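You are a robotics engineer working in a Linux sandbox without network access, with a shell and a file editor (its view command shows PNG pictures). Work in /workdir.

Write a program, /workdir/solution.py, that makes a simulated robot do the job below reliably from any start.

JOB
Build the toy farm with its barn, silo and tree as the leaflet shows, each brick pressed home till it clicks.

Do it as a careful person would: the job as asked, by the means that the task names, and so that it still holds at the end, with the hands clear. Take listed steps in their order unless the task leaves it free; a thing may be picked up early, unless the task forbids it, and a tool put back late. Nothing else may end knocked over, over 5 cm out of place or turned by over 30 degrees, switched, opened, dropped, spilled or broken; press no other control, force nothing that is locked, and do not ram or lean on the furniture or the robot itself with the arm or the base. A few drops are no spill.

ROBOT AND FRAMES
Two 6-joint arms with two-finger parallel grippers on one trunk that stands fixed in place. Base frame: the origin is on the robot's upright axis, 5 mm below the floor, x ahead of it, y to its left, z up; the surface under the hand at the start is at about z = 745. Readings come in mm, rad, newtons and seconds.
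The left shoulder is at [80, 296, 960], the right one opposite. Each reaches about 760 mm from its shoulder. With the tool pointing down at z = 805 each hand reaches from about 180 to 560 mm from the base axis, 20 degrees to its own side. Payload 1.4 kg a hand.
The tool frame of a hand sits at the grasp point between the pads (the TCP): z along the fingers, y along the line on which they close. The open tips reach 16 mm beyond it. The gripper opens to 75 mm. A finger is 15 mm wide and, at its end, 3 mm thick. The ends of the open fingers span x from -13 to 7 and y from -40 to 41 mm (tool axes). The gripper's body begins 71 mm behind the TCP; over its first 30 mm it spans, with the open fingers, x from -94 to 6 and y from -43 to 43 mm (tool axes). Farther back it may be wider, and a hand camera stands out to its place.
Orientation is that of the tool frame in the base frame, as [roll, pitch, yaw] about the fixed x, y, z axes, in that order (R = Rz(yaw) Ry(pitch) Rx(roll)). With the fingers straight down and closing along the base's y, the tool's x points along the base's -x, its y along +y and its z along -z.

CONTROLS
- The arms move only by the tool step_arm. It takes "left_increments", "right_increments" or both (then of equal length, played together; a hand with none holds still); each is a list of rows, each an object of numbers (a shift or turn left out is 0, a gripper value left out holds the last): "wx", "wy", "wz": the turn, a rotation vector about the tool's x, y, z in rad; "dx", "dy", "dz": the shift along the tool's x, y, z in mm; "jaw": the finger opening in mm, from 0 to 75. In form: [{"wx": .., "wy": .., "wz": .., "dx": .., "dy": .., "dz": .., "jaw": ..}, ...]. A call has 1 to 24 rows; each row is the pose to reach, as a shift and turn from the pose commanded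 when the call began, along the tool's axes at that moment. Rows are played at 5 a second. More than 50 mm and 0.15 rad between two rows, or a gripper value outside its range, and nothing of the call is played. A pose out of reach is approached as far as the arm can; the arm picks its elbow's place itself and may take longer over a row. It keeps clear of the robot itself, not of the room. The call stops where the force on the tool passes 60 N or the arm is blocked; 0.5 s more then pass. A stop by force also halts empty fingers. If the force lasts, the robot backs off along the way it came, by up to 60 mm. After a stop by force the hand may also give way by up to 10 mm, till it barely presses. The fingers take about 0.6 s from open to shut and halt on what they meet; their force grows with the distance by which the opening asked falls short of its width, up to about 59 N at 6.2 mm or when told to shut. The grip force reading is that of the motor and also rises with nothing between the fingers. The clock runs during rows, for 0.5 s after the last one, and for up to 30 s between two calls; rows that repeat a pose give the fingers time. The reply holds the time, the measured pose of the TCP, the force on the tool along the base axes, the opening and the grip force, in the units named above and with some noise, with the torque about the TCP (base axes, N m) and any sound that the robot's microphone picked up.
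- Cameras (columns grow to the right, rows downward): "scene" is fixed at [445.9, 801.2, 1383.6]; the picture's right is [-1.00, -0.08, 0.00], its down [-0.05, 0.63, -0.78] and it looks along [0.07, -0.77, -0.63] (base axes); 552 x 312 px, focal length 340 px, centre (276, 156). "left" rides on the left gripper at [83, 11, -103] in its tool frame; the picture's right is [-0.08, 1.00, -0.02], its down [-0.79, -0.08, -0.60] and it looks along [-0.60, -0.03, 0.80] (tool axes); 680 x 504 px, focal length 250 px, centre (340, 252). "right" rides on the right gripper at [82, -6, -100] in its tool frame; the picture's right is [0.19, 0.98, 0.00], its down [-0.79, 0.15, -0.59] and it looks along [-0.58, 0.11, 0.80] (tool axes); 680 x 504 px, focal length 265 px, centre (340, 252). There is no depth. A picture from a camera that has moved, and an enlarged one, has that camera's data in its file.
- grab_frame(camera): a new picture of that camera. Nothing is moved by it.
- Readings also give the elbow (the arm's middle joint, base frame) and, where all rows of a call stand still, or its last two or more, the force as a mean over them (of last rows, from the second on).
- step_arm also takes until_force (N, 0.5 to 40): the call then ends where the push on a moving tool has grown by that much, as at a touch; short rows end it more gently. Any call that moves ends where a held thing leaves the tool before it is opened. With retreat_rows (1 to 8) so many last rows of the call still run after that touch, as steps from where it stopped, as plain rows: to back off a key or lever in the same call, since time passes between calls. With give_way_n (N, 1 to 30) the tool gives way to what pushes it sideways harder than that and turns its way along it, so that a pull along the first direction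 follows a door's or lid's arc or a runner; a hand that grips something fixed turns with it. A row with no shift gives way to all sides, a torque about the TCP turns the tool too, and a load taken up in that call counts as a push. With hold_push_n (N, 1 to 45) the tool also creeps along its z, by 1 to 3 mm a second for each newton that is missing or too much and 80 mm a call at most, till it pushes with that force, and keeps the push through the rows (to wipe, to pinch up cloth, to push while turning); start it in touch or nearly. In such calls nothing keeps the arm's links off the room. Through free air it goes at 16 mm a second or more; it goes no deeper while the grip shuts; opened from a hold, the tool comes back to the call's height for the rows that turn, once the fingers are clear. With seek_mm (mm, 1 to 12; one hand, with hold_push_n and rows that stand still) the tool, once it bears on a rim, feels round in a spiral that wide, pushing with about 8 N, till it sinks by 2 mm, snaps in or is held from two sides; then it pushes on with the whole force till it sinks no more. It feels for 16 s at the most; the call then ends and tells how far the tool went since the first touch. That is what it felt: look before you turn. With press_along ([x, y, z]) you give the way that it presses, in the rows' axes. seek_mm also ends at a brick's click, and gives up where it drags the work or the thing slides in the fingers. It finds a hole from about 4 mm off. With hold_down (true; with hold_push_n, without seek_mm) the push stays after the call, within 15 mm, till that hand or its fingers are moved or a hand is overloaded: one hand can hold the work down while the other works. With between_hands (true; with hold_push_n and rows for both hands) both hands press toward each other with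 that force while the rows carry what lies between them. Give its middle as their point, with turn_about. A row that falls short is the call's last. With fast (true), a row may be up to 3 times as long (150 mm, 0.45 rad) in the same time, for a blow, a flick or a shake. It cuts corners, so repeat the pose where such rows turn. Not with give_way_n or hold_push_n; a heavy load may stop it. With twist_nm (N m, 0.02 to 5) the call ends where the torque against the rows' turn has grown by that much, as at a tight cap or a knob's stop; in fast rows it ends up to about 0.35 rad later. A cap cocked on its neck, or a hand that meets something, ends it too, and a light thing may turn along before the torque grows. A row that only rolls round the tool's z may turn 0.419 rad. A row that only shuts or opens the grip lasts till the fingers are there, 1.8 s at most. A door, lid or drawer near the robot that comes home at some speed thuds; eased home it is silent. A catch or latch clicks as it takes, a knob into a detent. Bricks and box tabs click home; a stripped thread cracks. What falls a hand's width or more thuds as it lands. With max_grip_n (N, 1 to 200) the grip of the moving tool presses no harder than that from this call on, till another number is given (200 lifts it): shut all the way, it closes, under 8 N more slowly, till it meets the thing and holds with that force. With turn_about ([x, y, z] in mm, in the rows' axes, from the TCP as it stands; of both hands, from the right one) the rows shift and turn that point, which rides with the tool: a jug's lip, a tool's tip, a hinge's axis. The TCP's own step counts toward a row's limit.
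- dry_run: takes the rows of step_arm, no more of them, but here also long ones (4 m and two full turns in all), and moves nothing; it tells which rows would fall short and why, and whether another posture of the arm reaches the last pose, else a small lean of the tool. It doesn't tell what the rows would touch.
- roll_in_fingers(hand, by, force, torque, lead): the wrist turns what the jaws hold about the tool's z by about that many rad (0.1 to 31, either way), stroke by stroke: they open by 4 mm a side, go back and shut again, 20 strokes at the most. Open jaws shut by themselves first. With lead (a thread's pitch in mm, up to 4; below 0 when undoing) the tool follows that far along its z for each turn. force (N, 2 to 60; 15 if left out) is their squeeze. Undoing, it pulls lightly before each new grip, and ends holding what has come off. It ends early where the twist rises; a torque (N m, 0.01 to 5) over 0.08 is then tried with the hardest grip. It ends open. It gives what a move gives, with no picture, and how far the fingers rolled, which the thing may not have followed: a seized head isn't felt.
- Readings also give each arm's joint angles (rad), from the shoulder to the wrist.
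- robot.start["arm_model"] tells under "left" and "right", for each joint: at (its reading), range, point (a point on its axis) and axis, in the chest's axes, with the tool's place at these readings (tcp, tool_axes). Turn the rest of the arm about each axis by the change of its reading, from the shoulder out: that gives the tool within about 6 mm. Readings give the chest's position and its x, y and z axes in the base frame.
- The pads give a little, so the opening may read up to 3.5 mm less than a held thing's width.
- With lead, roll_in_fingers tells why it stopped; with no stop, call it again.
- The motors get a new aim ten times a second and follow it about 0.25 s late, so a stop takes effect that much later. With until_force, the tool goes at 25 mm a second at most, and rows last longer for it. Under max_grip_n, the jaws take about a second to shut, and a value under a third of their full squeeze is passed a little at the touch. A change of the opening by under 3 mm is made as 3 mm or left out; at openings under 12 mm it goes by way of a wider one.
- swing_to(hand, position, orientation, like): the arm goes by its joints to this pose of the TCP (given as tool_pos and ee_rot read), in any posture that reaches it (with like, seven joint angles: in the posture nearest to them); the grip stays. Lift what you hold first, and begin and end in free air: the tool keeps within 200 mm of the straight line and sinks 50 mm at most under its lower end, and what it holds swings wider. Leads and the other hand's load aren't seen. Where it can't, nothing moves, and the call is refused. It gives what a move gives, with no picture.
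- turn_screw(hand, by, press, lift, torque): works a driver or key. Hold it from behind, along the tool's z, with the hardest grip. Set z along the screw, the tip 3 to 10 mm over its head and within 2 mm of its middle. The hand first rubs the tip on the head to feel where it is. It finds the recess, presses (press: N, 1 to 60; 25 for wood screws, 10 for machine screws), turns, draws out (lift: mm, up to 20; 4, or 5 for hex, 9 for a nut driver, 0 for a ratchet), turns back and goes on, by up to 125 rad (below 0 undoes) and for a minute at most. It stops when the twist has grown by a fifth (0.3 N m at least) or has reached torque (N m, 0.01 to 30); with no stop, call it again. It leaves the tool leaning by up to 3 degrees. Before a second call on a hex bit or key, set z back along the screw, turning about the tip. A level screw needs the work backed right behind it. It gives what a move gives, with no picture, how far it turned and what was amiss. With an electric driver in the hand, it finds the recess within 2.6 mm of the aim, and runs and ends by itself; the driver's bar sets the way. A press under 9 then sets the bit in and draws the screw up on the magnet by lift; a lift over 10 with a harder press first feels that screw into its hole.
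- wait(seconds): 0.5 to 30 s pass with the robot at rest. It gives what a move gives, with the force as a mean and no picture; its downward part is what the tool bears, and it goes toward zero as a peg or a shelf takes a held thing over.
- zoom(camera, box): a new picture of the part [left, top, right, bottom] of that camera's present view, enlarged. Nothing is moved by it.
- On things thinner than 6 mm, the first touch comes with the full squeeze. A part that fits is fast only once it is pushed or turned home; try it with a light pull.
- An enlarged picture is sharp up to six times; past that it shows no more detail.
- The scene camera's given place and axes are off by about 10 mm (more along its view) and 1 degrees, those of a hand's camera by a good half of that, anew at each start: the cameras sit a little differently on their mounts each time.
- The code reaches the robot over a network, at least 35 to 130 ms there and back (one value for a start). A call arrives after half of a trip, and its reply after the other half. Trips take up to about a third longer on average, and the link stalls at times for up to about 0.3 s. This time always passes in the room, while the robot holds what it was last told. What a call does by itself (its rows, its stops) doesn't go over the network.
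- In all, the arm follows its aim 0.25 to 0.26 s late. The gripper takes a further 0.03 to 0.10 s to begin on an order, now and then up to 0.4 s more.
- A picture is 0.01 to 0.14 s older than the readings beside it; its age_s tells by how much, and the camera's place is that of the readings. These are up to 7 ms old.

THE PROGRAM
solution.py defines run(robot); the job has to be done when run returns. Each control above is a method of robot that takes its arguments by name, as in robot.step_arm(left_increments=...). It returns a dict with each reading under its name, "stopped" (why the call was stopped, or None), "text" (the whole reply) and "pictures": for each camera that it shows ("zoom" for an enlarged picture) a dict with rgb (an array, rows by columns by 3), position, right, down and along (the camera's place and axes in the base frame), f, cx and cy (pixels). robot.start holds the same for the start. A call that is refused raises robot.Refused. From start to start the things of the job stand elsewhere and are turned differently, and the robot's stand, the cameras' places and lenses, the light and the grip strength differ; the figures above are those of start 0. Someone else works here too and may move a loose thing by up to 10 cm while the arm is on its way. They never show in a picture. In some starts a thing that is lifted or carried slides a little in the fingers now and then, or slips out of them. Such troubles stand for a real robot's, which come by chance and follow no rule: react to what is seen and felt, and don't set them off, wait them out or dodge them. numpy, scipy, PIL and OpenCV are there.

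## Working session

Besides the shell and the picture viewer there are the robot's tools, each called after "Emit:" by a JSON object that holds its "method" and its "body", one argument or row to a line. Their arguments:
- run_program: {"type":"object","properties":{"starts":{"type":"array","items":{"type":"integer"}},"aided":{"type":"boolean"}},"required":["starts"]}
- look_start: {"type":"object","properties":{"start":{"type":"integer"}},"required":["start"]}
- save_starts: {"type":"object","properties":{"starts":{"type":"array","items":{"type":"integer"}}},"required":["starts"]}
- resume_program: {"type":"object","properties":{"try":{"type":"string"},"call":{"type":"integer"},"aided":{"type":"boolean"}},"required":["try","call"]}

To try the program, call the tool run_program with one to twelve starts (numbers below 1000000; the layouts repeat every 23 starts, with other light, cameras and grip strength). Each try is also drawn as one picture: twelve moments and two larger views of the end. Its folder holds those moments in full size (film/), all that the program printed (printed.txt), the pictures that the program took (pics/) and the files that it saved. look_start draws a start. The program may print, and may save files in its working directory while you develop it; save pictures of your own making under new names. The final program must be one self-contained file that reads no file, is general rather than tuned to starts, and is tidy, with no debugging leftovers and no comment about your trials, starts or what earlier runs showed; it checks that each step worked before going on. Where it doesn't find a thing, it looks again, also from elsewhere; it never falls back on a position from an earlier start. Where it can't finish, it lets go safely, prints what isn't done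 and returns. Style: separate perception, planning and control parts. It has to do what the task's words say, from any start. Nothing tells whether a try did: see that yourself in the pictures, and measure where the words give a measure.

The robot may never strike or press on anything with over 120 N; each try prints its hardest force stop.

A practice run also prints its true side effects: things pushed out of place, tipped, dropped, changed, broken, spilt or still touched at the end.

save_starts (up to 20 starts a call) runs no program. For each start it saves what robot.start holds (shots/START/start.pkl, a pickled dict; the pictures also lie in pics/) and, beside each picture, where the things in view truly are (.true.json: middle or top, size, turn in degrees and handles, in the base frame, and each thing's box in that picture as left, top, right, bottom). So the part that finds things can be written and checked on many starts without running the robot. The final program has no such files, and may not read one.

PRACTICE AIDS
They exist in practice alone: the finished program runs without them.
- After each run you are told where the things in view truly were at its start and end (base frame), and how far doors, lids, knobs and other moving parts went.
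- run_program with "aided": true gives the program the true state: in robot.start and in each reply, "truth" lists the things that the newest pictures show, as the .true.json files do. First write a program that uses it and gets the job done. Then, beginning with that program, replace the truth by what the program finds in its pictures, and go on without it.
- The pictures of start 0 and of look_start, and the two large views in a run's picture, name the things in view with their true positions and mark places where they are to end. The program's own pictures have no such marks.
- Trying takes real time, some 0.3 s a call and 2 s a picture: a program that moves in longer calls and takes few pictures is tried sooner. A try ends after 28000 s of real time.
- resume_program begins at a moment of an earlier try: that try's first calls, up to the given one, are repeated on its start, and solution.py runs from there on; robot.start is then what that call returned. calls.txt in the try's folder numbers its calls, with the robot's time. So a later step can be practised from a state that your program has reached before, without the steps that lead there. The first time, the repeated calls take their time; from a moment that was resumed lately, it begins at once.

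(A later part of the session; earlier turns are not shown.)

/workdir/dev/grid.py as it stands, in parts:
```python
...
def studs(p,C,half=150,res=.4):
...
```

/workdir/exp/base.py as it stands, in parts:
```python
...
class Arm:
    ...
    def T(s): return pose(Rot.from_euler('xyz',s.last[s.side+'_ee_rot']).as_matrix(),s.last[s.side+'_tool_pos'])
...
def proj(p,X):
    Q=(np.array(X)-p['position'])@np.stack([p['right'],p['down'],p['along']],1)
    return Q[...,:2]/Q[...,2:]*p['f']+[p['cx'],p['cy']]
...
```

View /workdir/view/a.png

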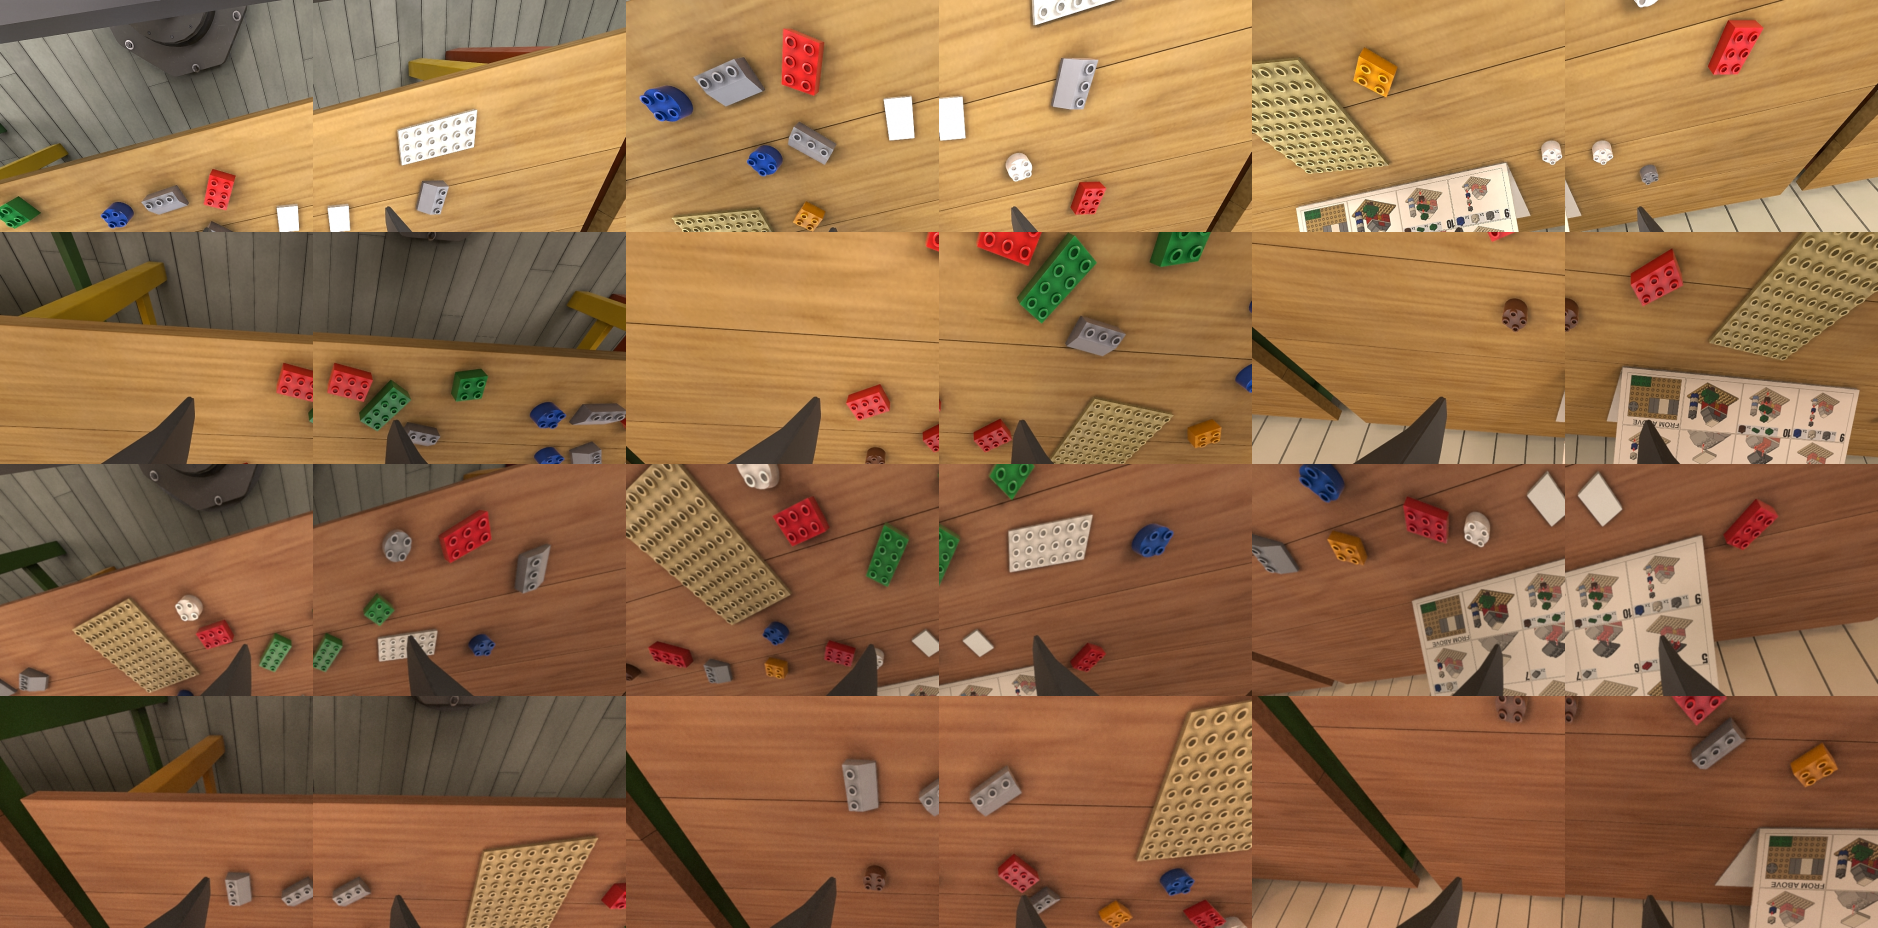

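```bash
cd /workdir && cat > src/10_geometry.py <<'E'
"""Builds the brick farm (barn, silo and tree) on its base plate.

Parts of this file: geometry, the pieces and the leaflet's design, perception, control,
planning, and the job that ties them together. Lengths are in mm and angles in rad.
"""
import itertools
from dataclasses import dataclass

import cv2
import numpy as np
from scipy.optimize import least_squares
from scipy.spatial import ConvexHull
from scipy.spatial.transform import Rotation

# ======================================================================================
# Geometry
# ======================================================================================

DEG = np.pi / 180
UP = np.array([0.0, 0.0, 1.0])


def rotation(vector):
    return cv2.Rodrigues(np.asarray(vector, float))[0]


def rotation_vector(matrix):
    return Rotation.from_matrix(matrix[:3, :3]).as_rotvec()


def pose(turn=None, shift=(0, 0, 0)):
    frame = np.eye(4)
    if turn is not None:
        frame[:3, :3] = turn[:3, :3]
    frame[:3, 3] = shift
    return frame


def flat_pose(x, y, z, yaw=0.0):
    return pose(rotation(UP * yaw), (x, y, z))


def twist_pose(twist):
    """The pose for six numbers: a shift, then a rotation vector."""
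    return pose(rotation(twist[3:]), twist[:3])


def pose_twist(frame):
    return np.r_[frame[:3, 3], rotation_vector(frame)]


def inverse(frame):
    return pose(frame[:3, :3].T, -frame[:3, :3].T @ frame[:3, 3])


def apply(frame, points):
    return np.asarray(points) @ frame[:3, :3].T + frame[:3, 3]


def shifted(frame, shift):
    return pose(frame, frame[:3, 3] + shift)


def raised(frame, height):
    return shifted(frame, UP * height)


def yaw_of(frame):
    return np.arctan2(frame[1, 0] - frame[0, 1], frame[0, 0] + frame[1, 1])


def lean_of(frame):
    return np.arccos(np.clip(frame[2, 2], -1, 1))


def wrap(angle, period=2 * np.pi):
    return (angle + period / 2) % period - period / 2


def norm(vectors):
    return np.linalg.norm(vectors, axis=-1)


def unit(vectors):
    return vectors / (norm(vectors)[..., None] + 1e-12)


def direction(angle):
    """Level unit vectors at the given angles from the x axis."""
    return np.stack([np.cos(angle), np.sin(angle), np.zeros_like(angle)], -1)


E
cat > src/20_pieces.py <<'E'
# ======================================================================================
# The pieces and the leaflet's design
# ======================================================================================

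PITCH = 16.0
BRICK_HEIGHT = 19.2
PLATE_HEIGHT = 6.4
SIDE_PLAY = 0.1
SLOPE_LIP = 3.4
STUD_HEIGHT = 4.2
STUD_RADIUS = 4.6
STUD_BORE = 2.9


class Shape:
    """A piece's form. Its frame lies in the middle of the underside, with z up."""

    def __init__(self, columns, rows, height, form="box"):
        self.columns, self.rows, self.height, self.form = columns, rows, height, form
        self.half = np.array([columns, rows]) * PITCH / 2 - SIDE_PLAY
        self.radius = self.half[0] if form == "round" else norm(self.half)
        self.period = 2 * np.pi if form == "slope" else np.pi / 2 if columns == rows else np.pi
        studded = {"tile": 0, "slope": 1}.get(form, columns)
        self.top = height + STUD_HEIGHT * bool(studded)
        self.studs = np.array([[(i - (columns - 1) / 2) * PITCH, (j - (rows - 1) / 2) * PITCH, self.top]
                               for i in range(studded) for j in range(rows)]).reshape(-1, 3)
        x, y = self.half
        if form == "round":
            rim = direction(np.arange(16) * np.pi / 8) * x
            self.corners, self.lines = np.vstack([rim, rim + UP * height]), []
            return
        profile = [(-x, 0), (x, 0), (x, height), (-x, height)]
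        if form == "slope":
            profile[2:3] = [(x, SLOPE_LIP), (0, height)]
        ends = [np.array([[a, side, b] for a, b in profile]) for side in (-y, y)]
        self.corners = np.vstack(ends)
        self.lines = list(zip(*ends)) + [line for end in ends for line in zip(end, np.roll(end, 1, 0))]


BASE = Shape(10, 8, PLATE_HEIGHT)
WALL = Shape(2, 3, BRICK_HEIGHT)
SQUARE = Shape(2, 2, BRICK_HEIGHT)
BEAM = Shape(4, 2, BRICK_HEIGHT)
LOFT = Shape(6, 3, PLATE_HEIGHT)
SLOPE = Shape(2, 3, BRICK_HEIGHT, "slope")
TILE = Shape(2, 3, PLATE_HEIGHT, "tile")
ROUND = Shape(2, 2, BRICK_HEIGHT, "round")

SHAPES = {
    "red brick": WALL, "yellow brick": SQUARE, "white plate": LOFT, "grey slope": SLOPE,
    "white tile": TILE, "blue round": ROUND, "white round": ROUND, "grey round": ROUND,
    "brown round": ROUND, "green beam": BEAM, "green brick": SQUARE,
}


class Step:
    """One piece of the leaflet: its first column and row of studs, and its level in plate heights."""

    def __init__(self, number, kind, column, row, level, yaw=0.0):
        self.number, self.kind, self.shape = number, kind, SHAPES[kind]
        self.seat = flat_pose((column + (self.shape.columns - BASE.columns) / 2) * PITCH,
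                              (row + (self.shape.rows - BASE.rows) / 2) * PITCH,
                              level * PLATE_HEIGHT, yaw)

    def __str__(self):
        return f"{self.kind} of step {self.number}"


# Columns run to the right and rows upward in the leaflet's view from above.
DESIGN = [
    Step(2, "red brick", 0, 4, 1), Step(2, "yellow brick", 2, 5, 1), Step(2, "red brick", 4, 4, 1),
    Step(3, "red brick", 0, 4, 4), Step(3, "red brick", 4, 4, 4),
    Step(4, "white plate", 0, 4, 7),
    Step(5, "grey slope", 0, 4, 8, np.pi), Step(5, "red brick", 2, 4, 8), Step(5, "grey slope", 4, 4, 8),
    Step(6, "grey slope", 1, 4, 11, np.pi), Step(6, "grey slope", 3, 4, 11),
    Step(7, "white tile", 2, 4, 14),
    Step(8, "blue round", 8, 5, 1), Step(8, "white round", 8, 5, 4),
    Step(9, "blue round", 8, 5, 7), Step(9, "white round", 8, 5, 10), Step(9, "grey round", 8, 5, 13),
    Step(10, "brown round", 7, 0, 1), Step(10, "green beam", 6, 0, 4), Step(10, "green brick", 7, 0, 7),
]


class Model:
    """Upright pieces that are joined: the solids they fill and the edges they show."""

    def __init__(self, parts):
        self.parts = parts
        self.prisms, self.drums, edges = [], [], []
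        for shape, seat in parts:
            if shape.form == "round":
                self.drums.append([*seat[:3, 3], shape.radius, shape.height])
                edges += [self._circle(seat[:3, 3] + UP * z, shape.radius, 48, 0) for z in (0, shape.height)]
            else:
                planes = ConvexHull(apply(seat, shape.corners)).equations
                self.prisms.append(np.unique(planes.round(5), axis=0))
                edges += [self._line(*apply(seat, line)) for line in shape.lines]
        self.studs = np.vstack([apply(seat, shape.studs) for shape, seat in parts])
        self.studs = self.studs[self.distance(self.studs) > 0]
        for stud in self.studs:
            edges += [self._circle(stud, STUD_RADIUS, 16, -1), self._circle(stud, STUD_BORE, 12, 1)]
        self.edges = np.vstack(edges)
        pegs = [[x, y, z - STUD_HEIGHT, STUD_RADIUS, STUD_HEIGHT] for x, y, z in self.studs]
        self.cylinders = np.array(self.drums + pegs).reshape(-1, 5)

    # An edge sample is a point, a tangent and a sign: +1 where a stud's top gets brighter
    # outward, -1 where it gets darker, and 0 on the edges of a body.
    @staticmethod
    def _circle(centre, radius, count, sign):
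        angles = (np.arange(count) + 0.5) * 2 * np.pi / count
        return np.c_[centre + radius * direction(angles), direction(angles + np.pi / 2), np.full(count, sign)]

    @staticmethod
    def _line(start, end):
        count = int(np.clip(norm(end - start) / 2, 2, 30))
        points = start + np.outer((np.arange(count) + 0.5) / count, end - start)
        return np.c_[points, np.tile(unit(end - start), (count, 1)), np.zeros(count)]

    def distance(self, points, studs=0.0):
        """Roughly how far points are from the bodies, made taller by `studs`; below 0 inside."""
        nearest = np.full(len(points), np.inf)
        for planes in self.prisms:
            offsets = planes[:, 3] - studs * (planes[:, 2] > 0.99)
            nearest = np.minimum(nearest, (points @ planes[:, :3].T + offsets).max(1))
        for x, y, z, radius, height in self.drums:
            outside = [norm(points[:, :2] - [x, y]) - radius, z - points[:, 2], points[:, 2] - z - height - studs]
            nearest = np.minimum(nearest, np.max(outside, 0))
        return nearest

    def hides(self, points, eye, slack=0.12):
        """Which points cannot be seen from the eye."""
        rays = eye - points
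        hidden = np.zeros(len(points), bool)
        for planes in self.prisms:
            rate = rays @ planes[:, :3].T + 1e-9
            cross = -(points @ planes[:, :3].T + planes[:, 3] + slack) / rate
            hidden |= np.where(rate < 0, cross, 0).max(1).clip(0) < np.where(rate > 0, cross, 1).min(1)
        flat = (rays[:, :2] ** 2).sum(1) + 1e-9
        for x, y, z, radius, height in self.cylinders:
            near = np.flatnonzero(~hidden & (points[:, 2] < z + height - slack))
            away, ray = points[near] - [x, y, z], rays[near]
            middle = -(away[:, :2] * ray[:, :2]).sum(1) / flat[near]
            span = middle ** 2 - ((away[:, :2] ** 2).sum(1) - (radius - slack) ** 2) / flat[near]
            half = np.sqrt(span.clip(0))
            low, high = (slack - away[:, 2]) / ray[:, 2], (height - slack - away[:, 2]) / ray[:, 2]
            enter = np.maximum(middle - half, np.minimum(low, high)).clip(0)
            hidden[near] = enter < np.minimum(middle + half, np.maximum(low, high))
        return hidden

    def edges_seen(self, eye):
        edges = [self.edges]
        for x, y, z, radius, height in self.drums:
            away = eye[:2] - [x, y]
            if norm(away) > radius:
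                for side in (-1, 1):
                    angle = np.arctan2(away[1], away[0]) + side * np.arccos(radius / norm(away))
                    foot = np.array([x, y, z]) + radius * direction(angle)
                    edges.append(self._line(foot, foot + UP * height))
        edges = np.vstack(edges)
        return edges[~self.hides(edges[:, :3], eye)]


MODELS = {shape: Model([(shape, pose())]) for shape in {BASE, *SHAPES.values()}}


E
python3 - <<'E'
import sys; sys.path.insert(0,'dev')
from grid import *
L=pickle.load(open('runs/005_start18/log.pkl','rb'))
P=[e for e in L if 'pic' in e]; M=[e for e in L if 'r' in e]
def TT(r): return pose(Rot.from_euler('xyz',r['left_ee_rot']).as_matrix(),r['left_tool_pos'])
out=[]
for p,T,ax,off in((P[2]['pic'],TT(M[2]['r']),0,-18),(P[4]['pic'],TT(M[3]['r']),1,-10)):
    u,v=np.meshgrid(np.arange(-110,70,.25),np.arange(-100,40,.25))
    X=np.zeros(u.shape+(3,));X[...,ax]=u;X[...,1-ax]=off;X[...,2]=v
    px=proj(p,X@T[:3,:3].T+T[:3,3]).astype('f')
    im=cv2.remap(p['rgb'][...,::-1].copy(),px[...,0],px[...,1],cv2.INTER_LINEAR)
    im=(255*(im/255)**.6).astype('u1')
    im[::40]=(0,200,0);im[:,::40]=(0,200,0);im[400]=(0,0,255);im[:,440]=(0,0,255);out.append(im)
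cv2.imwrite('view/a.png',np.hstack(out))
E
```

```text
(no output)
```

View /workdir/view/a.png

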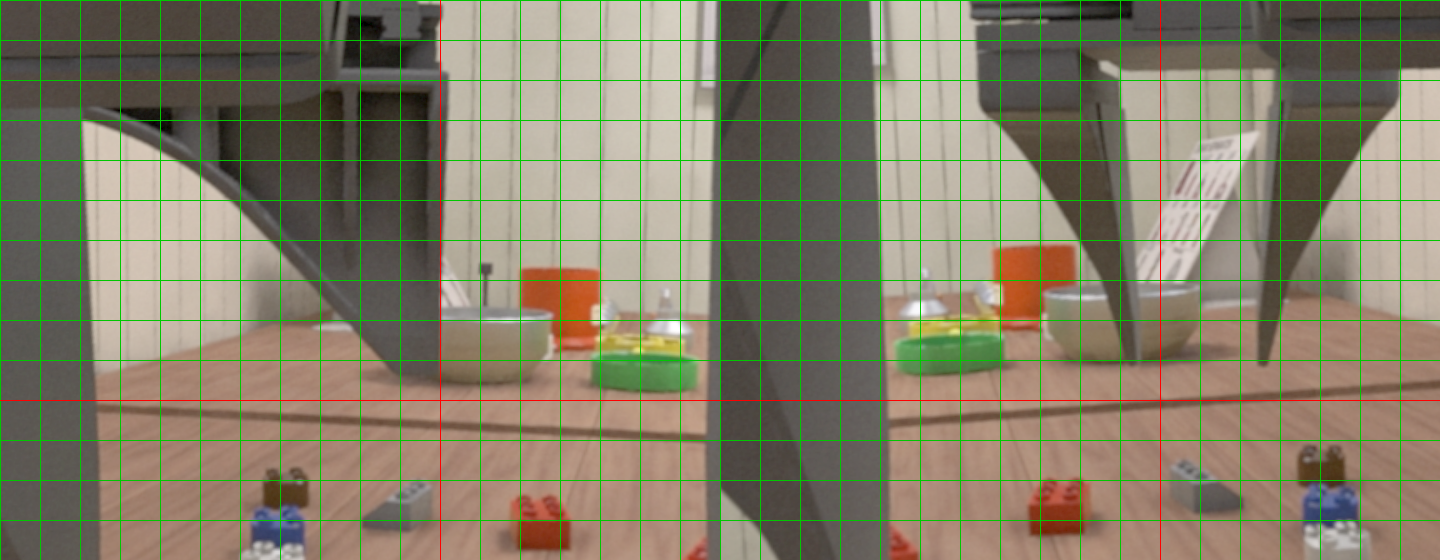

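```bash
cd /workdir
cat > src/30_vision.py <<'E'
# ======================================================================================
# Perception: pictures, and fitting models to their edges
# ======================================================================================

# The grip frame has the tool's axes and lies midway between the ends of the fingers.
TIP_REACH = 16.0
FINGER_FRONT = 5.5
# Along a finger: the distance from its end, its width along -x, and its thickness.
FINGER_PROFILE = np.array([[0, 11.5, 2], [15, 26, 4.5], [25, 34.5, 8], [35, 43, 14], [50, 58, 24], [65, 95, 37]])


def finger_sections(opening, side):
    """The four corners of each cross-section of one finger, in the grip frame."""
    return np.array([[[FINGER_FRONT - a * width, side * (opening / 2 + b * thickness), -back]
                      for a, b in ((0, 0), (0, 1), (1, 1), (1, 0))]
                     for back, width, thickness in FINGER_PROFILE])


def sample(image, pixels, smooth=cv2.INTER_LINEAR):
    """An image's values at an array of pixel positions; 0 outside of it."""
    flat = pixels.reshape(-1, 2)
    grid = np.resize(flat, (len(flat) // 512 + 1, 512, 2)).astype(np.float32)
    values = cv2.remap(image, grid, None, smooth).reshape(-1, *image.shape[2:])
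    return values[:len(flat)].reshape(pixels.shape[:-1] + image.shape[2:])


class View:
    """A picture with its camera's pose, its gradients, and the part that the hand leaves clear."""

    def __init__(self, picture, camera):
        self.camera, self.focal = camera, picture["f"]
        self.centre = np.array([picture["cx"], picture["cy"]]) - 0.5
        self.image = cv2.GaussianBlur(picture["rgb"].astype(np.float32), (0, 0), 0.8)
        self.across = cv2.Scharr(self.image, -1, 1, 0, scale=1 / 32)
        self.down = cv2.Scharr(self.image, -1, 0, 1, scale=1 / 32)
        self.clear = np.zeros(self.image.shape[:2], np.uint8)
        self.clear[3:-3, 3:-3] = 1

        def total(channels):
            return cv2.transform(channels, np.ones((1, 3)))

        xx, yy, xy = total(self.across ** 2), total(self.down ** 2), total(self.across * self.down)
        grain = np.sqrt(np.percentile((xx + yy)[::4, ::4], 30))
        floor = (0.3 + grain + 0.002 * cv2.blur(total(self.image), (9, 9))) ** 2
        # Two channels for the direction of an edge (at twice its angle), two for the way it gets brighter.
        strength = xx + yy + floor
        root = np.sqrt(2.4 * strength)
        self.field = cv2.merge([(xx - yy) / strength, 2 * xy / strength,
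                                total(self.across) / root, total(self.down) / root])

    @property
    def eye(self):
        return self.camera[:3, 3]

    def project(self, points):
        local = apply(inverse(self.camera), points)
        return local[..., :2] / np.maximum(local[..., 2:], 1.0) * self.focal + self.centre

    def on_level(self, pixels, level):
        rays = np.c_[(pixels - self.centre) / self.focal, np.ones(len(pixels))] @ self.camera[:3, :3].T
        return self.eye + rays * ((level - self.eye[2]) / np.minimum(rays[:, 2:], -0.2))

    def pixels_per_mm(self, point):
        return self.focal / max(apply(inverse(self.camera), point)[2], 30.0)

    def sees(self, points):
        return sample(self.clear, self.project(points), cv2.INTER_NEAREST) > 0

    def cover(self, corners, margin=1.5):
        """Leaves out what lies behind a convex body."""
        outline = cv2.convexHull(self.project(corners).clip(-8000, 8000).round().astype(np.int32))
        cv2.fillConvexPoly(self.clear, outline, 0)
        cv2.polylines(self.clear, [outline], True, 0, max(3, round(2 * margin * self.focal / 140)))

    def cover_hand(self, grip, opening):
        for side in (-1, 1):
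            sections = apply(grip, finger_sections(opening, side))
            for lower, upper in zip(sections, sections[1:]):
                self.cover(np.vstack([lower, upper]))
        self.cover(apply(grip, list(itertools.product((-94, 8), (-60, 60), (-62, -130)))))

    def colour_at(self, points):
        return np.median(sample(self.image, self.project(points)), 0)

    def trace(self, edges, place):
        """Those edge samples that are in view, with their pixels and their normals in the picture."""
        edges = edges[self.sees(apply(place, edges[:, :3]))]
        pixels = self.project(apply(place, edges[:, :3]))
        along = unit(self.project(apply(place, edges[:, :3] + 0.1 * edges[:, 3:6])) - pixels)
        return edges, pixels, np.c_[-along[:, 1], along[:, 0]]

    def agreement(self, edges, pixels, normals, field=None):
        """For each sample, from -1 to 1, how well the picture shows such an edge at the pixels."""
        x, y, sign = normals[:, 0], normals[:, 1], edges[:, 6]
        plain = sign == 0
        wanted = np.c_[(x * x - y * y) * plain, 2 * x * y * plain, x * sign, y * sign].astype(np.float32)
        return np.einsum("...ij,ij->...i", sample(self.field if field is None else field, pixels), wanted)

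    def edge_offsets(self, edges, pixels, normals, reach):
        """How far along its normal each sample's edge lies, and whether there is one."""
        steps = np.linspace(-reach, reach, int(np.clip(2 * reach, 4, 14)) * 2 + 1)
        line = pixels[:, None] + normals[:, None] * steps[:, None]
        aside = np.c_[normals[:, 1], -normals[:, 0]][:, None]
        slope = sum(sample(gradient, line + k * aside, cv2.INTER_CUBIC) * normals[:, axis, None, None]
                    for axis, gradient in enumerate((self.across, self.down)) for k in (-1, 1))
        sign = edges[:, 6:]
        response = np.where(sign == 0, norm(slope), (slope.sum(2) * sign).clip(0) * 0.7) / 2
        before, middle, after = response[:, :-2], response[:, 1:-1], response[:, 2:]
        peaks = (middle > before) & (middle >= after)
        merit = peaks * np.sqrt(middle) * np.exp(-(steps[1:-1] / reach) ** 2)
        best = np.arange(len(edges)), merit.argmax(1)
        fine = (before - after)[best] / np.minimum(2 * (before + after - 2 * middle)[best], -1e-6)
        weight = peaks[best] * middle[best] ** 2 / (middle[best] ** 2 + 2.0)
        return steps[1:-1][best[1]] + fine.clip(-1, 1) * (steps[1] - steps[0]), weight


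@dataclass
class Fit:
    """A model's pose in a view, how well its outline and studs agree, and the share of it in view."""
    place: np.ndarray
    outline: float = 0.0
    studs: float = 0.0
    share: float = 0.0

    @property
    def score(self):
        return (self.outline + self.studs) / 2


def edges_from(view, model, place):
    return model.edges_seen(apply(inverse(place), view.eye))


def rate(view, edges, place):
    seen, pixels, normals = view.trace(edges, place)
    if len(seen) < 12:
        return Fit(place)
    agreement, plain = view.agreement(seen, pixels, normals), seen[:, 6] == 0
    outline, studs = (agreement[part].mean() if part.sum() > 5 else agreement.mean() for part in (plain, ~plain))
    return Fit(place, outline, studs, len(seen) / len(edges))


def slide_to_edges(view, edges, place, reach):
    """Shifts a model across the picture, by up to `reach` mm, to where it agrees best."""
    edges, pixels, normals = view.trace(edges[::len(edges) // 500 * 2 + 1], place)
    if len(edges) < 12:
        return place, 0.0
    scale = view.pixels_per_mm(apply(place, edges[:, :3].mean(0)))
    stride = max(1.0, 0.4 * scale)
    count = int(reach * scale / stride) + 1
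    shifts = np.mgrid[-count:count + 1, -count:count + 1].reshape(2, -1).T * stride
    field = view.field if stride < 1.5 else cv2.GaussianBlur(view.field, (0, 0), stride / 2)
    merit = view.agreement(edges, pixels + shifts[:, None], normals, field).mean(1)
    return shifted(place, view.camera[:3, :2] @ shifts[merit.argmax()] / scale), merit.max()


def fit_edges(view, edges, place, spread, reaches=(1.5, 1.0, 0.7, 0.5), expected=None):
    """Moves a model onto the picture's edges. `spread` is how far its pose may be from the expected one."""
    expected = place if expected is None else expected
    for reach in reaches:
        seen, pixels, normals = view.trace(edges, place)
        if len(seen) < 12:
            return Fit(place)
        points = seen[:, :3]
        scale = view.pixels_per_mm(apply(place, points.mean(0)))
        window = max(reach * scale, 1.0 + 1.5 * reach)
        offsets, weight = view.edge_offsets(seen, pixels, normals, window)
        nudges = np.diag([0.01] * 3 + [1e-4] * 3)
        slopes = np.stack([((view.project(apply(place @ twist_pose(nudge), points)) - pixels) * normals).sum(1)
                           / nudge.sum() for nudge in nudges], 1)
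        noise = 0.4 + 0.08 * scale
        firmness = np.diag(1 / np.asarray(spread, float) ** 2)
        pull = -firmness @ pose_twist(inverse(expected) @ place)
        change = np.zeros(6)
        for tolerance in (window, window / 2, window / 3, window / 4):
            trust = weight / (1 + ((offsets - slopes @ change) / tolerance) ** 2) ** 2 / noise ** 2
            change = np.linalg.solve(slopes.T * trust @ slopes + firmness, slopes.T * trust @ offsets + pull)
        place = place @ twist_pose(change)
    return rate(view, edges, place)


def finger_edges(opening):
    """The outline of the finger ends as the hand's camera sees it."""
    lines = []
    for side in (-1, 1):
        tip, low, high = finger_sections(opening, side)[:3]
        lines += [(tip[1], low[1]), (low[1], high[1]), (tip[0], tip[1]), (tip[0], tip[3]),
                  (tip[3], low[3]), (low[3], high[3])]
    shares = np.linspace(0.1, 0.9, 9)[:, None]
    return np.vstack([np.c_[a + shares * (b - a), np.tile(unit(b - a), (9, 1)), np.zeros(9)] for a, b in lines])


E
cat > dev/lib.py <<'E'
import glob,pickle,json,time,sys,os
_src=''.join(open(f).read() for f in sorted(glob.glob('/workdir/src/*.py')))
open('/tmp/all_src.py','w').write(_src)
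def DBG(*a,**k): pass
def SHOW(*a,**k): pass
exec(compile(_src,'/tmp/all_src.py','exec'))
np.set_printoptions(suppress=True,linewidth=200,precision=2)
def camT(p): return pose(Rotation.from_matrix(np.stack([p['right'],p['down'],p['along']],1)).as_matrix(),p['position'])
def draw(im,view,edges,place,col=(0,255,0),s=1):
    e,px,n=view.trace(edges,place)
    for q in px: cv2.circle(im,tuple(np.round(((q+.5)*s-.5)*16).astype(int)),14 if s>1 else 9,col,-1,cv2.LINE_AA,4)
def grid(ims,cols):
    ims=list(ims)
    while len(ims)%cols: ims.append(ims[0]*0)
    return np.vstack([np.hstack(ims[i:i+cols]) for i in range(0,len(ims),cols)])
def truth(s):
    th={}
    for c in ('scene','left','right'):
        for t in json.load(open(f'/workdir/shots/{s if s<40 else s%23}/pics/000_{c}.true.json'))['things']: th[(t['name'],tuple(t['centre']))]=t
    return list(th.values())
E
cat > dev/t1.py <<'E'
from lib import *
ims=[];res=[]
def tips(p,T,op):
    v=View(p,inverse(T)@camT(p)); E=finger_edges(op); G=pose(None,[0,0,16])
    ray=unit(G[:3,3]-v.eye)
    best=max((slide_to_edges(v,E,shifted(G,ray*d),12) for d in range(-12,13,2)),key=lambda r:r[1])
    f=fit_edges(v,E,best[0],[10,10,10,.008,.008,.008],expected=G)
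    return v,E,f
for s in (0,1,3,17,20,22,25,35):
    L=pickle.load(open(f'/workdir/runs/007_start{s}/log.pkl','rb'))
    e=[e for e in L if e['tag']=='leaflet'][0]
    v,E,f=tips(e['pic'],e['T'],75); print(s,pose_twist(f.place)*[1,1,1,57,57,57],f.score)
    im=cv2.resize(e['pic']['rgb'][...,::-1],None,fx=2,fy=2,interpolation=cv2.INTER_CUBIC); draw(im,v,E,f.place,s=2)
    for sd in(-1,1):
        c=v.project(apply(f.place,[0,sd*38,-5]))*2; ims.append(cv2.getRectSubPix(im,(200,300),tuple(c)))
cv2.imwrite('view/a.png',grid(ims,8))
for s in range(40):
    d=pickle.load(open(f'shots/{s}/start.pkl','rb'))
    for c in('left','right'):
        v,E,f=tips(d['pictures'][c],pose(Rotation.from_euler('xyz',d[c+'_ee_rot']).as_matrix(),d[c+'_tool_pos']),d[c+'_opening'])
        res.append(np.r_[pose_twist(f.place),f.score])
res=np.array(res);print(np.median(res,0),res.std(0),res.min(0),res.max(0))
E
python3 dev/t1.py
```

```text
0 [-3.65  5.6  13.39  0.12 -0.23 -0.25] 0.8447242
1 [-1.56  4.76  9.12 -0.06 -0.4   0.05] 0.835109
3 [ 6.26  0.26  9.62  0.27 -0.47 -0.1 ] 0.7766328
17 [-0.1   1.62  6.21 -0.12 -0.41 -0.1 ] 0.78254855
20 [ 3.62  2.91 10.02  0.41 -0.35 -0.55] 0.80910575
22 [-5.25 -0.89 15.41 -0.05 -0.4   0.09] 0.8766608
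25 [ 6.31 -0.75 15.13  0.08 -0.52  0.05] 0.8605577
35 [ 2.5   3.09 20.88 -0.02 -0.43  0.15] 0.8676974
[ 0.05  0.05 14.19 -0.   -0.01  0.    0.89] [4.63 3.84 5.49 0.   0.   0.   0.04] [-10.01 -13.43   3.65  -0.01  -0.01  -0.01   0.77] [10.73  7.59 27.11  0.01 -0.    0.01  0.94]
```

View /workdir/view/a.png

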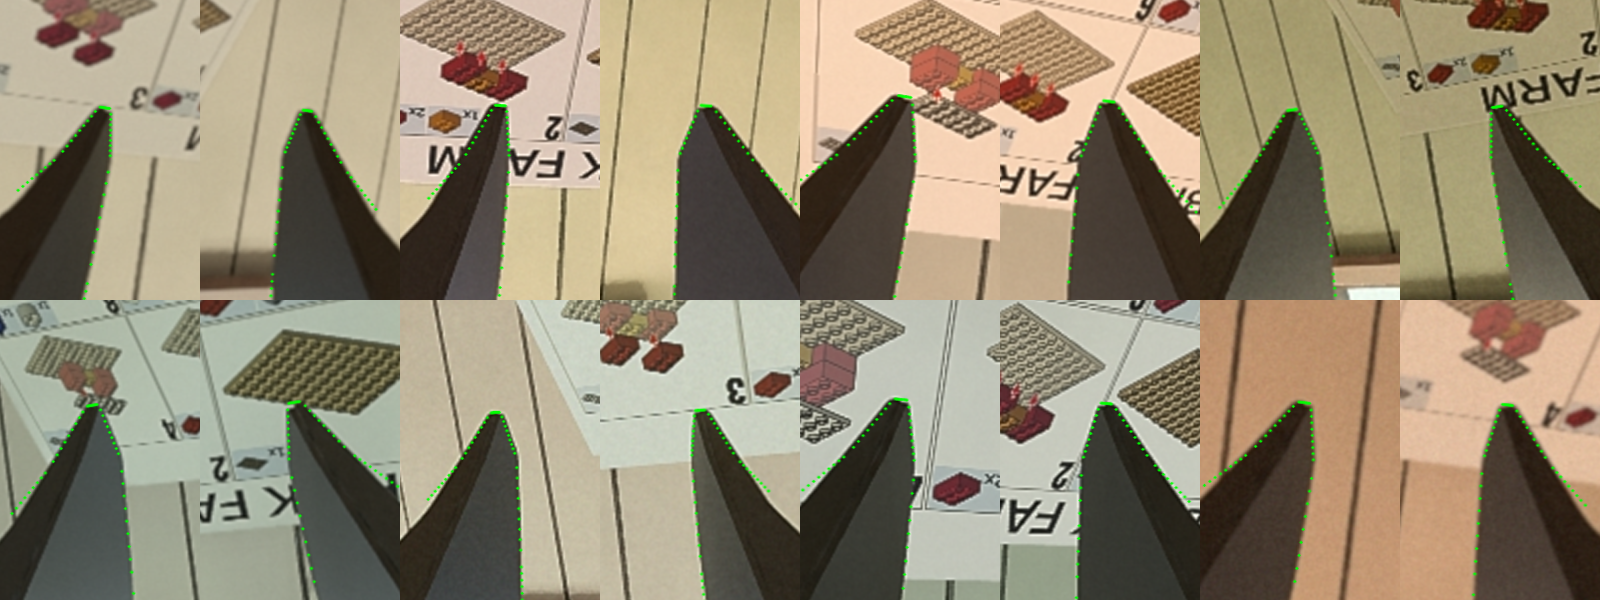

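```bash
cd /workdir && cat > dev/t2.py <<'E'
import lib
from lib import *
data=[]
def add(p,T,op,g):
    v=View(p,inverse(T)@camT(p)); E=finger_edges(op); G=pose(None,[0,0,16]); ray=unit(G[:3,3]-v.eye)
    best=max((slide_to_edges(v,E,shifted(G,ray*d),12) for d in range(-12,13,3)),key=lambda r:r[1])
    f=fit_edges(v,E,best[0],[10,10,10,.008,.008,.008],expected=G)
    print(g,op,pose_twist(f.place)*[1,1,1,57,57,57],round(f.score,2)) if g==8 else 0
    E2=np.c_[E,np.arange(len(E))]; e,px,n=v.trace(E2,f.place); o,w=v.edge_offsets(e[:,:7],px,n,1.2*v.focal/140)
    data.append((v,op,g,e[:,7].astype(int),px+n*o[:,None],n,w,pose_twist(f.place)))
for g,s in enumerate((0,1,3,17,20,22,25,35)):
    L=pickle.load(open(f'/workdir/runs/007_start{s}/log.pkl','rb'))
    e=[e for e in L if e['tag']=='leaflet'][0]; add(e['pic'],e['T'],75,g)
P=[e for e in pickle.load(open('runs/005_start18/log.pkl','rb')) if 'pic' in e]
cam=inverse(P[3]['T'])@camT(P[3]['pic'])
for i,op in((3,32),(5,47.9),(6,47.9)): add(P[i]['pic'],camT(P[i]['pic'])@inverse(cam),op,8)
P=[e for e in pickle.load(open('runs/006_start18/log.pkl','rb')) if 'pic' in e]
for i,op in((0,70),(9,59.9),(10,59.9)): add(P[i]['pic'],camT(P[i]['pic'])@inverse(cam),op,8)
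def res(x):
    FINGER_PROFILE[:3,1:]=x[:6].reshape(3,2); out=[]
    for v,op,g,idx,tp,n,w,_ in data:
        E=finger_edges(op+x[6])[idx]; E[:,1]+=np.sign(E[:,1])*(-E[:,2])*x[7]
        out.append(((v.project(apply(twist_pose(x[8+6*g:14+6*g]),E[:,:3]))-tp)*n).sum(1)*w)
    out.append(x[8:].reshape(-1,6)[:,3:].ravel()/.02); out.append(x[8:].reshape(-1,6)[:,3:].mean(0).repeat(20)/.01)
    return np.concatenate(out)
x0=np.r_[FINGER_PROFILE[:3,1:].ravel(),0,0,np.concatenate([d[-1] for d in data[:9]])]
r=least_squares(res,x0,loss='soft_l1',f_scale=.5,x_scale='jac'); print(r.x[:8].round(3).tolist(),r.fun.std());print(r.x[8:].reshape(-1,6)*[1,1,1,57,57,57])
E
python3 dev/t2.py
```

```text
8 32 [ 0.75  1.76 15.26 -0.08 -0.21 -0.01] 0.84
8 47.9 [ 0.94  1.83 14.94  0.02 -0.18 -0.16] 0.85
8 47.9 [ 0.35  1.76 16.27  0.07 -0.15 -0.05] 0.68
8 70 [ 0.34  1.69 16.43 -0.21 -0.74 -0.18] 0.66
8 59.9 [ 0.77  1.68 15.85 -0.3  -0.6  -0.2 ] 0.66
8 59.9 [ 0.59  1.79 16.17  0.15 -0.83  0.04] 0.62
[11.098, 2.807, 26.126, 5.171, 33.069, 6.586, -0.092, 0.024] 0.5834817383606088
[[-4.49  5.52 14.19  0.1   0.15 -0.54]
 [-1.84  4.77  9.43 -0.11  0.09  0.08]
 [ 5.76  0.09 10.14 -0.07 -0.06 -0.34]
 [-0.66  1.75  6.97  0.26 -0.09  0.11]
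 [ 2.29  2.94 11.27  0.6  -0.17  0.27]
 [-6.   -0.85 16.27 -0.14  0.16  0.11]
 [ 5.85 -0.76 15.52  0.22 -0.09  0.07]
 [ 1.97  3.04 21.42 -0.23  0.18  0.04]
 [ 0.08  1.71 16.41 -0.25 -0.47 -0.24]]
```

```bash
cd /workdir && python3 - <<'E'
s=open('src/30_vision.py').read()
s=s.replace("""# Along a finger: the distance from its end, its width along -x, and its thickness.
FINGER_PROFILE = np.array([[0, 11.5, 2], [15, 26, 4.5], [25, 34.5, 8], [35, 43, 14], [50, 58, 24], [65, 95, 37]])""","""FINGER_SPLAY = 0.024
# Along a finger: the distance from its end, its width along -x, and its thickness.
FINGER_PROFILE = np.array([[0, 11.1, 2.8], [15, 26.1, 5.2], [25, 33.1, 6.6], [35, 43, 13], [50, 58, 23], [65, 95, 36]])""")
s=s.replace("side * (opening / 2 + b * thickness), -back]","side * (opening / 2 + FINGER_SPLAY * back + b * thickness), -back]")
open('src/30_vision.py','w').write(s)
E
cat >> src/30_vision.py <<'E'
def find_fingers(view, opening):
    """The grip frame in a view whose camera pose is given in the tool's frame."""
    edges, nominal = finger_edges(opening), pose(None, UP * TIP_REACH)
    sight = unit(nominal[:3, 3] - view.eye)
    tries = [slide_to_edges(view, edges, shifted(nominal, sight * depth), 16) for depth in range(-18, 19, 3)]
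    start = max(tries, key=lambda result: result[1])[0]
    return fit_edges(view, edges, start, [20] * 3 + [0.4 * DEG] * 3, expected=nominal)


E
cat > src/35_find.py <<'E'
# ======================================================================================
# Perception: finding the pieces and the base plate
# ======================================================================================

ON_TABLE = np.array([20, 20, 5, 0.6 * DEG, 0.6 * DEG, 0.5])
FREE = np.array([20, 20, 20, 0.1, 0.1, 0.5])
MAP_GRAIN = 0.5


@dataclass(eq=False)
class Piece:
    """A loose piece, where it was last seen, and how good that sighting was."""
    kind: str
    place: np.ndarray
    score: float = 0.0
    sharpness: float = 0.0

    @property
    def shape(self):
        return SHAPES[self.kind]

    @property
    def middle(self):
        return apply(self.place, UP * self.shape.height / 2)


def level_map(view, level):
    """The picture laid out flat at a height: the image, where it is valid, and its corner's place."""
    height, width = view.clear.shape
    border = np.array(list(itertools.product(np.linspace(0, width, 5), np.linspace(0, height, 5))))
    reach = 1.9 * (view.eye[2] - level)
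    outline = view.on_level(border, level)[:, :2].clip(view.eye[:2] - reach, view.eye[:2] + reach)
    corner = outline.min(0)
    size = tuple((np.ptp(outline, axis=0) / MAP_GRAIN).astype(int) + 40)
    lens = np.array([[view.focal, 0, view.centre[0]], [0, view.focal, view.centre[1]], [0, 0, 1]])
    warp = lens @ (inverse(view.camera) @ flat_pose(*corner, level))[:3, [0, 1, 3]] * [MAP_GRAIN, MAP_GRAIN, 1]
    flags = cv2.INTER_LINEAR | cv2.WARP_INVERSE_MAP
    image = cv2.warpPerspective(view.image, warp, size, flags=flags, borderMode=cv2.BORDER_REPLICATE)
    return image, cv2.warpPerspective(view.clear, warp, size, flags=flags), corner


def find_studs(view, level, least=0.3):
    """The pixels of the bright rings that the tops of studs at about this height make."""
    image, valid, corner = level_map(view, level)
    brightness = cv2.GaussianBlur(np.log(cv2.transform(image, np.ones((1, 3))) + 40), (0, 0), 0.6)
    down, across = np.gradient(brightness)
    scale = valid / (np.hypot(down, across) + 0.012)
    y, x = np.mgrid[-13:14, -13:14] * MAP_GRAIN
    r = np.hypot(x, y) + 1e-6
    ring = np.exp(-4 * (r - STUD_BORE) ** 2) / STUD_BORE - np.exp(-4 * (r - STUD_RADIUS) ** 2) / STUD_RADIUS
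    ring /= np.abs(ring).sum()
    match = cv2.filter2D(across * scale, -1, ring * x / r) + cv2.filter2D(down * scale, -1, ring * y / r)
    rows, columns = np.nonzero((match > least) & (match == cv2.dilate(match, np.ones((21, 21)))))
    return view.project(np.c_[np.c_[columns, rows] * MAP_GRAIN + corner, np.full(len(rows), level)])


def stud_groups(points, pitches):
    """Splits studs into square lattices, the largest first: members, their cells, and the lattice's yaw."""
    apart = points[None, :, :2] - points[:, None, :2]
    linked = (norm(apart) > pitches[0]) & (norm(apart) < pitches[1])
    angles = np.arctan2(apart[..., 1], apart[..., 0])
    votes = (np.exp(4j * angles) * linked).sum(1)
    groups, free = [], np.ones(len(points), bool)
    for seed in np.argsort(-np.abs(votes)):
        if not free[seed]:
            continue
        yaw = np.angle(votes[seed] + votes[linked[seed]].sum()) / 4
        cells, queue, free[seed] = {seed: np.zeros(2)}, [seed], False
        for stud in queue:
            for other in np.flatnonzero(linked[stud] & free & (np.abs(wrap(angles[stud] - yaw, np.pi / 2)) < 0.2)):
                cells[other], free[other] = cells[stud] + direction(angles[stud, other] - yaw)[:2].round(), False
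                queue.append(other)
        if len(queue) > 1:
            groups.append((queue, np.array(list(cells.values()))))
    return sorted(groups, key=lambda group: -len(group[0]))


def lattice_frame(cells, points):
    """The level frame in which the points lie at their cells."""
    planned, seen = (cells * PITCH) @ [1, 1j], points[:, :2] @ [1, 1j]
    yaw = np.angle(((seen - seen.mean()) * np.conj(planned - planned.mean())).sum())
    origin = seen.mean() - planned.mean() * np.exp(1j * yaw)
    return flat_pose(origin.real, origin.imag, points[0, 2], yaw)


def lattice_places(shape, cells, least):
    """Every pose in a lattice's frame that puts studs of the shape on at least so many of the cells."""
    for yaw in np.arange(0, shape.period - 0.1, np.pi / 2):
        studs = apply(flat_pose(0, 0, 0, yaw), shape.studs)[:, :2] / PITCH
        span = np.ptp(studs, axis=0).round()
        for first in itertools.product(*(np.arange(cells[:, k].min() - span[k], cells[:, k].max() + 1) for k in (0, 1))):
            count = ((cells >= first) & (cells <= first + span)).all(1).sum()
            if count >= least:
                yield count, flat_pose(*(first - studs.min(0)) * PITCH, -shape.top, yaw)


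def top_colour(view, shape, place):
    """The colour of a piece's top and of the table around it."""
    around = direction(np.arange(24) * np.pi / 12)
    top = (shape.studs[:, None] + around * (STUD_RADIUS + STUD_BORE) / 2).reshape(-1, 3)
    top = top if len(top) else around * 10 + UP * shape.height
    table = apply(place, np.vstack([around * (shape.radius + gap) for gap in (12, 20, 28)]))
    table = table[view.sees(table)] if view.sees(table).any() else table
    return view.colour_at(apply(place, top)), view.colour_at(table)


def tile_places(view, table):
    """Pale patches of a tile's size."""
    image, valid, corner = level_map(view, table + TILE.height)
    blue = cv2.GaussianBlur(np.log(image[::2, ::2, 2] + 10), (0, 0), 0.7)
    pale = blue - cv2.morphologyEx(blue, cv2.MORPH_OPEN, np.ones((45, 45)))
    mask = (pale > 0.2) & (pale > 0.6 * cv2.dilate(pale, np.ones((15, 15)))) & (valid[::2, ::2] > 0)
    mask = cv2.morphologyEx(mask.astype(np.uint8), cv2.MORPH_OPEN, np.ones((5, 5)))
    for patch in cv2.findContours(mask, cv2.RETR_LIST, cv2.CHAIN_APPROX_SIMPLE)[0]:
        middle, size, angle = cv2.minAreaRect(patch)
        size = np.array(size) * 2 * MAP_GRAIN
        if np.abs(np.sort(size) + 1 - 2 * TILE.half).max() < 7:
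            yaw = angle * DEG + (size[0] > size[1]) * np.pi / 2
            yield flat_pose(*(np.array(middle) * 2 * MAP_GRAIN + corner), table, yaw)


def find_shapes(view, table):
    """The pieces that stand upright on the table, by their form alone."""
    pixels = find_studs(view, table + WALL.top)
    found = []
    for members, cells in stud_groups(view.on_level(pixels, table + WALL.top), (13.2, 18.5)):
        tries = []
        for shape in (WALL, SQUARE, BEAM, LOFT, SLOPE, ROUND):
            least = max(2, len(shape.studs) / 2, 0.74 * len(cells))
            if least > len(shape.studs):
                continue
            lattice = lattice_frame(cells, view.on_level(pixels[members], table + shape.top))
            for _, seat in lattice_places(shape, cells, least):
                edges = edges_from(view, MODELS[shape], lattice @ seat)
                place, _ = slide_to_edges(view, edges, lattice @ seat, 0.5)
                tries.append((rate(view, edges, place).score, shape, edges, place))
        tries = sorted(tries, key=lambda entry: -entry[0])[:4]
        found += [(shape, fit_edges(view, edges, place, ON_TABLE)) for _, shape, edges, place in tries]
    for place in tile_places(view, table):
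        edges = edges_from(view, MODELS[TILE], place)
        tries = [slide_to_edges(view, edges, place @ flat_pose(0, 0, 0, turn * DEG), 4) for turn in (-4, 0, 4)]
        found.append((TILE, fit_edges(view, edges, max(tries, key=lambda result: result[1])[0], ON_TABLE)))
    kept = []
    for shape, fit in sorted(found, key=lambda entry: -entry[1].score):
        if all(norm(fit.place[:2, 3] - other.place[:2, 3]) > shape.half.min() + rival.half.min() - 4
               for rival, other in kept):
            kept.append((shape, fit))
    return kept


def find_base(view, model, guess):
    """The base plate with what is built on it, or None. The guess gives its level and settles ties."""
    level = guess[2, 3] + BASE.top
    pixels = find_studs(view, level, 0.36)
    best = None
    for members, cells in stud_groups(view.on_level(pixels, level), (13.8, 18.2))[:2]:
        if len(cells) < 6 or best:
            break
        start = lattice_frame(cells, view.on_level(pixels[members], level))
        spots = np.c_[cells * PITCH, np.zeros(len(cells))]

        def misfit(twist):
            missed = view.project(apply(start @ twist_pose(twist), spots)) - pixels[members]
            return np.r_[missed.ravel(), twist / [50, 50, 15, 0.02, 0.02, 1]]

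        lattice = start @ twist_pose(least_squares(misfit, np.zeros(6), loss="soft_l1", x_scale=FREE).x)
        eye = apply(inverse(lattice), view.eye)
        rays = apply(inverse(lattice), view.on_level(pixels, level)) - eye
        cells = (eye - rays * eye[2] / rays[:, 2:])[:, :2] / PITCH
        cells = cells[norm(cells - cells.round()) < 0.1].round()
        if len(cells) < 6:
            continue
        places = sorted(lattice_places(BASE, cells, 0.7 * len(cells)), key=lambda entry: -entry[0])
        tries = []
        for count, seat in places:
            for yaw in (0, np.pi) * int(count >= places[0][0] - 1):
                place = lattice @ seat @ flat_pose(0, 0, 0, yaw)
                studs = BASE.studs[view.sees(apply(place, BASE.studs))]
                missing = (~model.hides(studs, apply(inverse(place), view.eye), studs=False)).sum() - count
                same_way = abs(wrap(yaw_of(place) - yaw_of(guess))) < np.pi / 2
                favour = same_way * (0.5 + (norm(place[:2, 3] - guess[:2, 3]) < 8))
                tries.append((count - 0.5 * max(missing, 0) + 2 * favour, favour, place))
        tries = sorted(tries, key=lambda entry: -entry[0])[:4]
        fits = []
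        for merit, favour, place in tries:
            if merit > tries[0][0] - 4 and (favour or len(model.parts) > 1):
                edges = edges_from(view, model, place)
                fits.append((rate(view, edges, place).score + 0.02 * favour, edges, place))
        if fits:
            fit = fit_edges(view, *max(fits, key=lambda entry: entry[0])[1:], FREE, (0.9, 0.6, 0.5))
            best = fit if fit.studs > 0.45 and fit.outline > 0.2 else None
    return best


E
python3 - <<'E'
s=open('/workdir/src/20_pieces.py').read()
s=s.replace("def hides(self, points, eye, slack=0.12):","def hides(self, points, eye, studs=True, slack=0.12):").replace("in self.cylinders:\n            near","in self.cylinders if studs else self.drums:\n            near")
open('/workdir/src/20_pieces.py','w').write(s)
E
cat > dev/t3.py <<'E'
from lib import *
NAMES={WALL:'wall',SQUARE:'sq',BEAM:'beam',LOFT:'loft',SLOPE:'slope',ROUND:'round',TILE:'tile'}
for s in (0,1,3,17,20,22,25,35):
    L=pickle.load(open(f'/workdir/runs/007_start{s}/log.pkl','rb'))
    b=truth(s)[0]; W=flat_pose(*b['centre'][:2],b['foot_top_z'][0],b['yaw']*DEG)
    o=[]
    for e in L:
        if e['tag']!='plate':continue
        t=time.time();v=View(e['pic'],camT(e['pic'])); v.cover_hand(e['T']@pose(None,UP*16),75); t1=time.time()-t
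        f=find_base(v,MODELS[BASE],shifted(W,[20,30,5]))
        o.append('None' if f is None else '%.2f/%.2f/%.2f d%.0f t%.2f %.2f'%(f.outline,f.studs,f.share,norm(f.place[:3,3]-W[:3,3]),t1,time.time()-t))
    print(s,o)
E
python3 dev/t3.py
```

```text
0 ['0.95/0.95/0.88 d3 t0.02 0.14', '0.91/0.86/1.00 d5 t0.01 0.14', '0.93/0.89/0.99 d8 t0.01 0.12', '0.81/0.69/0.93 d6 t0.01 0.14']
1 ['0.97/1.00/0.80 d9 t0.01 0.14', '0.98/0.97/0.95 d7 t0.01 0.14', '0.96/1.00/0.97 d10 t0.01 0.13', '0.97/0.87/0.86 d7 t0.01 0.14']
3 ['0.74/0.83/0.96 d8 t0.01 0.11', '0.87/0.86/0.79 d7 t0.01 0.12', '0.84/0.96/0.73 d6 t0.01 0.11', '0.72/0.59/1.00 d9 t0.01 0.13']
17 ['0.94/0.85/0.94 d16 t0.01 0.14', '0.93/0.92/0.95 d20 t0.01 0.13', '0.80/0.77/0.93 d17 t0.01 0.13', '0.72/0.61/0.93 d21 t0.01 0.16']
20 ['0.96/1.00/0.84 d8 t0.01 0.13', '0.94/1.02/0.98 d5 t0.01 0.14', '0.97/0.98/1.00 d9 t0.01 0.15', '0.88/0.77/0.91 d8 t0.01 0.15']
22 ['0.90/0.88/0.98 d4 t0.01 0.13', '0.92/0.93/0.95 d6 t0.01 0.16', '0.90/0.82/0.94 d9 t0.01 0.14', '0.84/0.66/0.99 d7 t0.01 0.14']
25 ['0.97/1.06/0.77 d5 t0.01 0.10', '0.98/1.04/0.92 d9 t0.01 0.14', '0.96/1.02/0.86 d5 t0.01 0.12', '0.92/0.94/0.76 d3 t0.01 0.12']
35 ['0.97/1.01/0.72 d13 t0.01 0.11', '0.97/0.94/0.94 d11 t0.01 0.14', '0.97/1.04/0.97 d15 t0.01 0.13', '0.92/0.81/0.78 d19 t0.01 0.12']
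```

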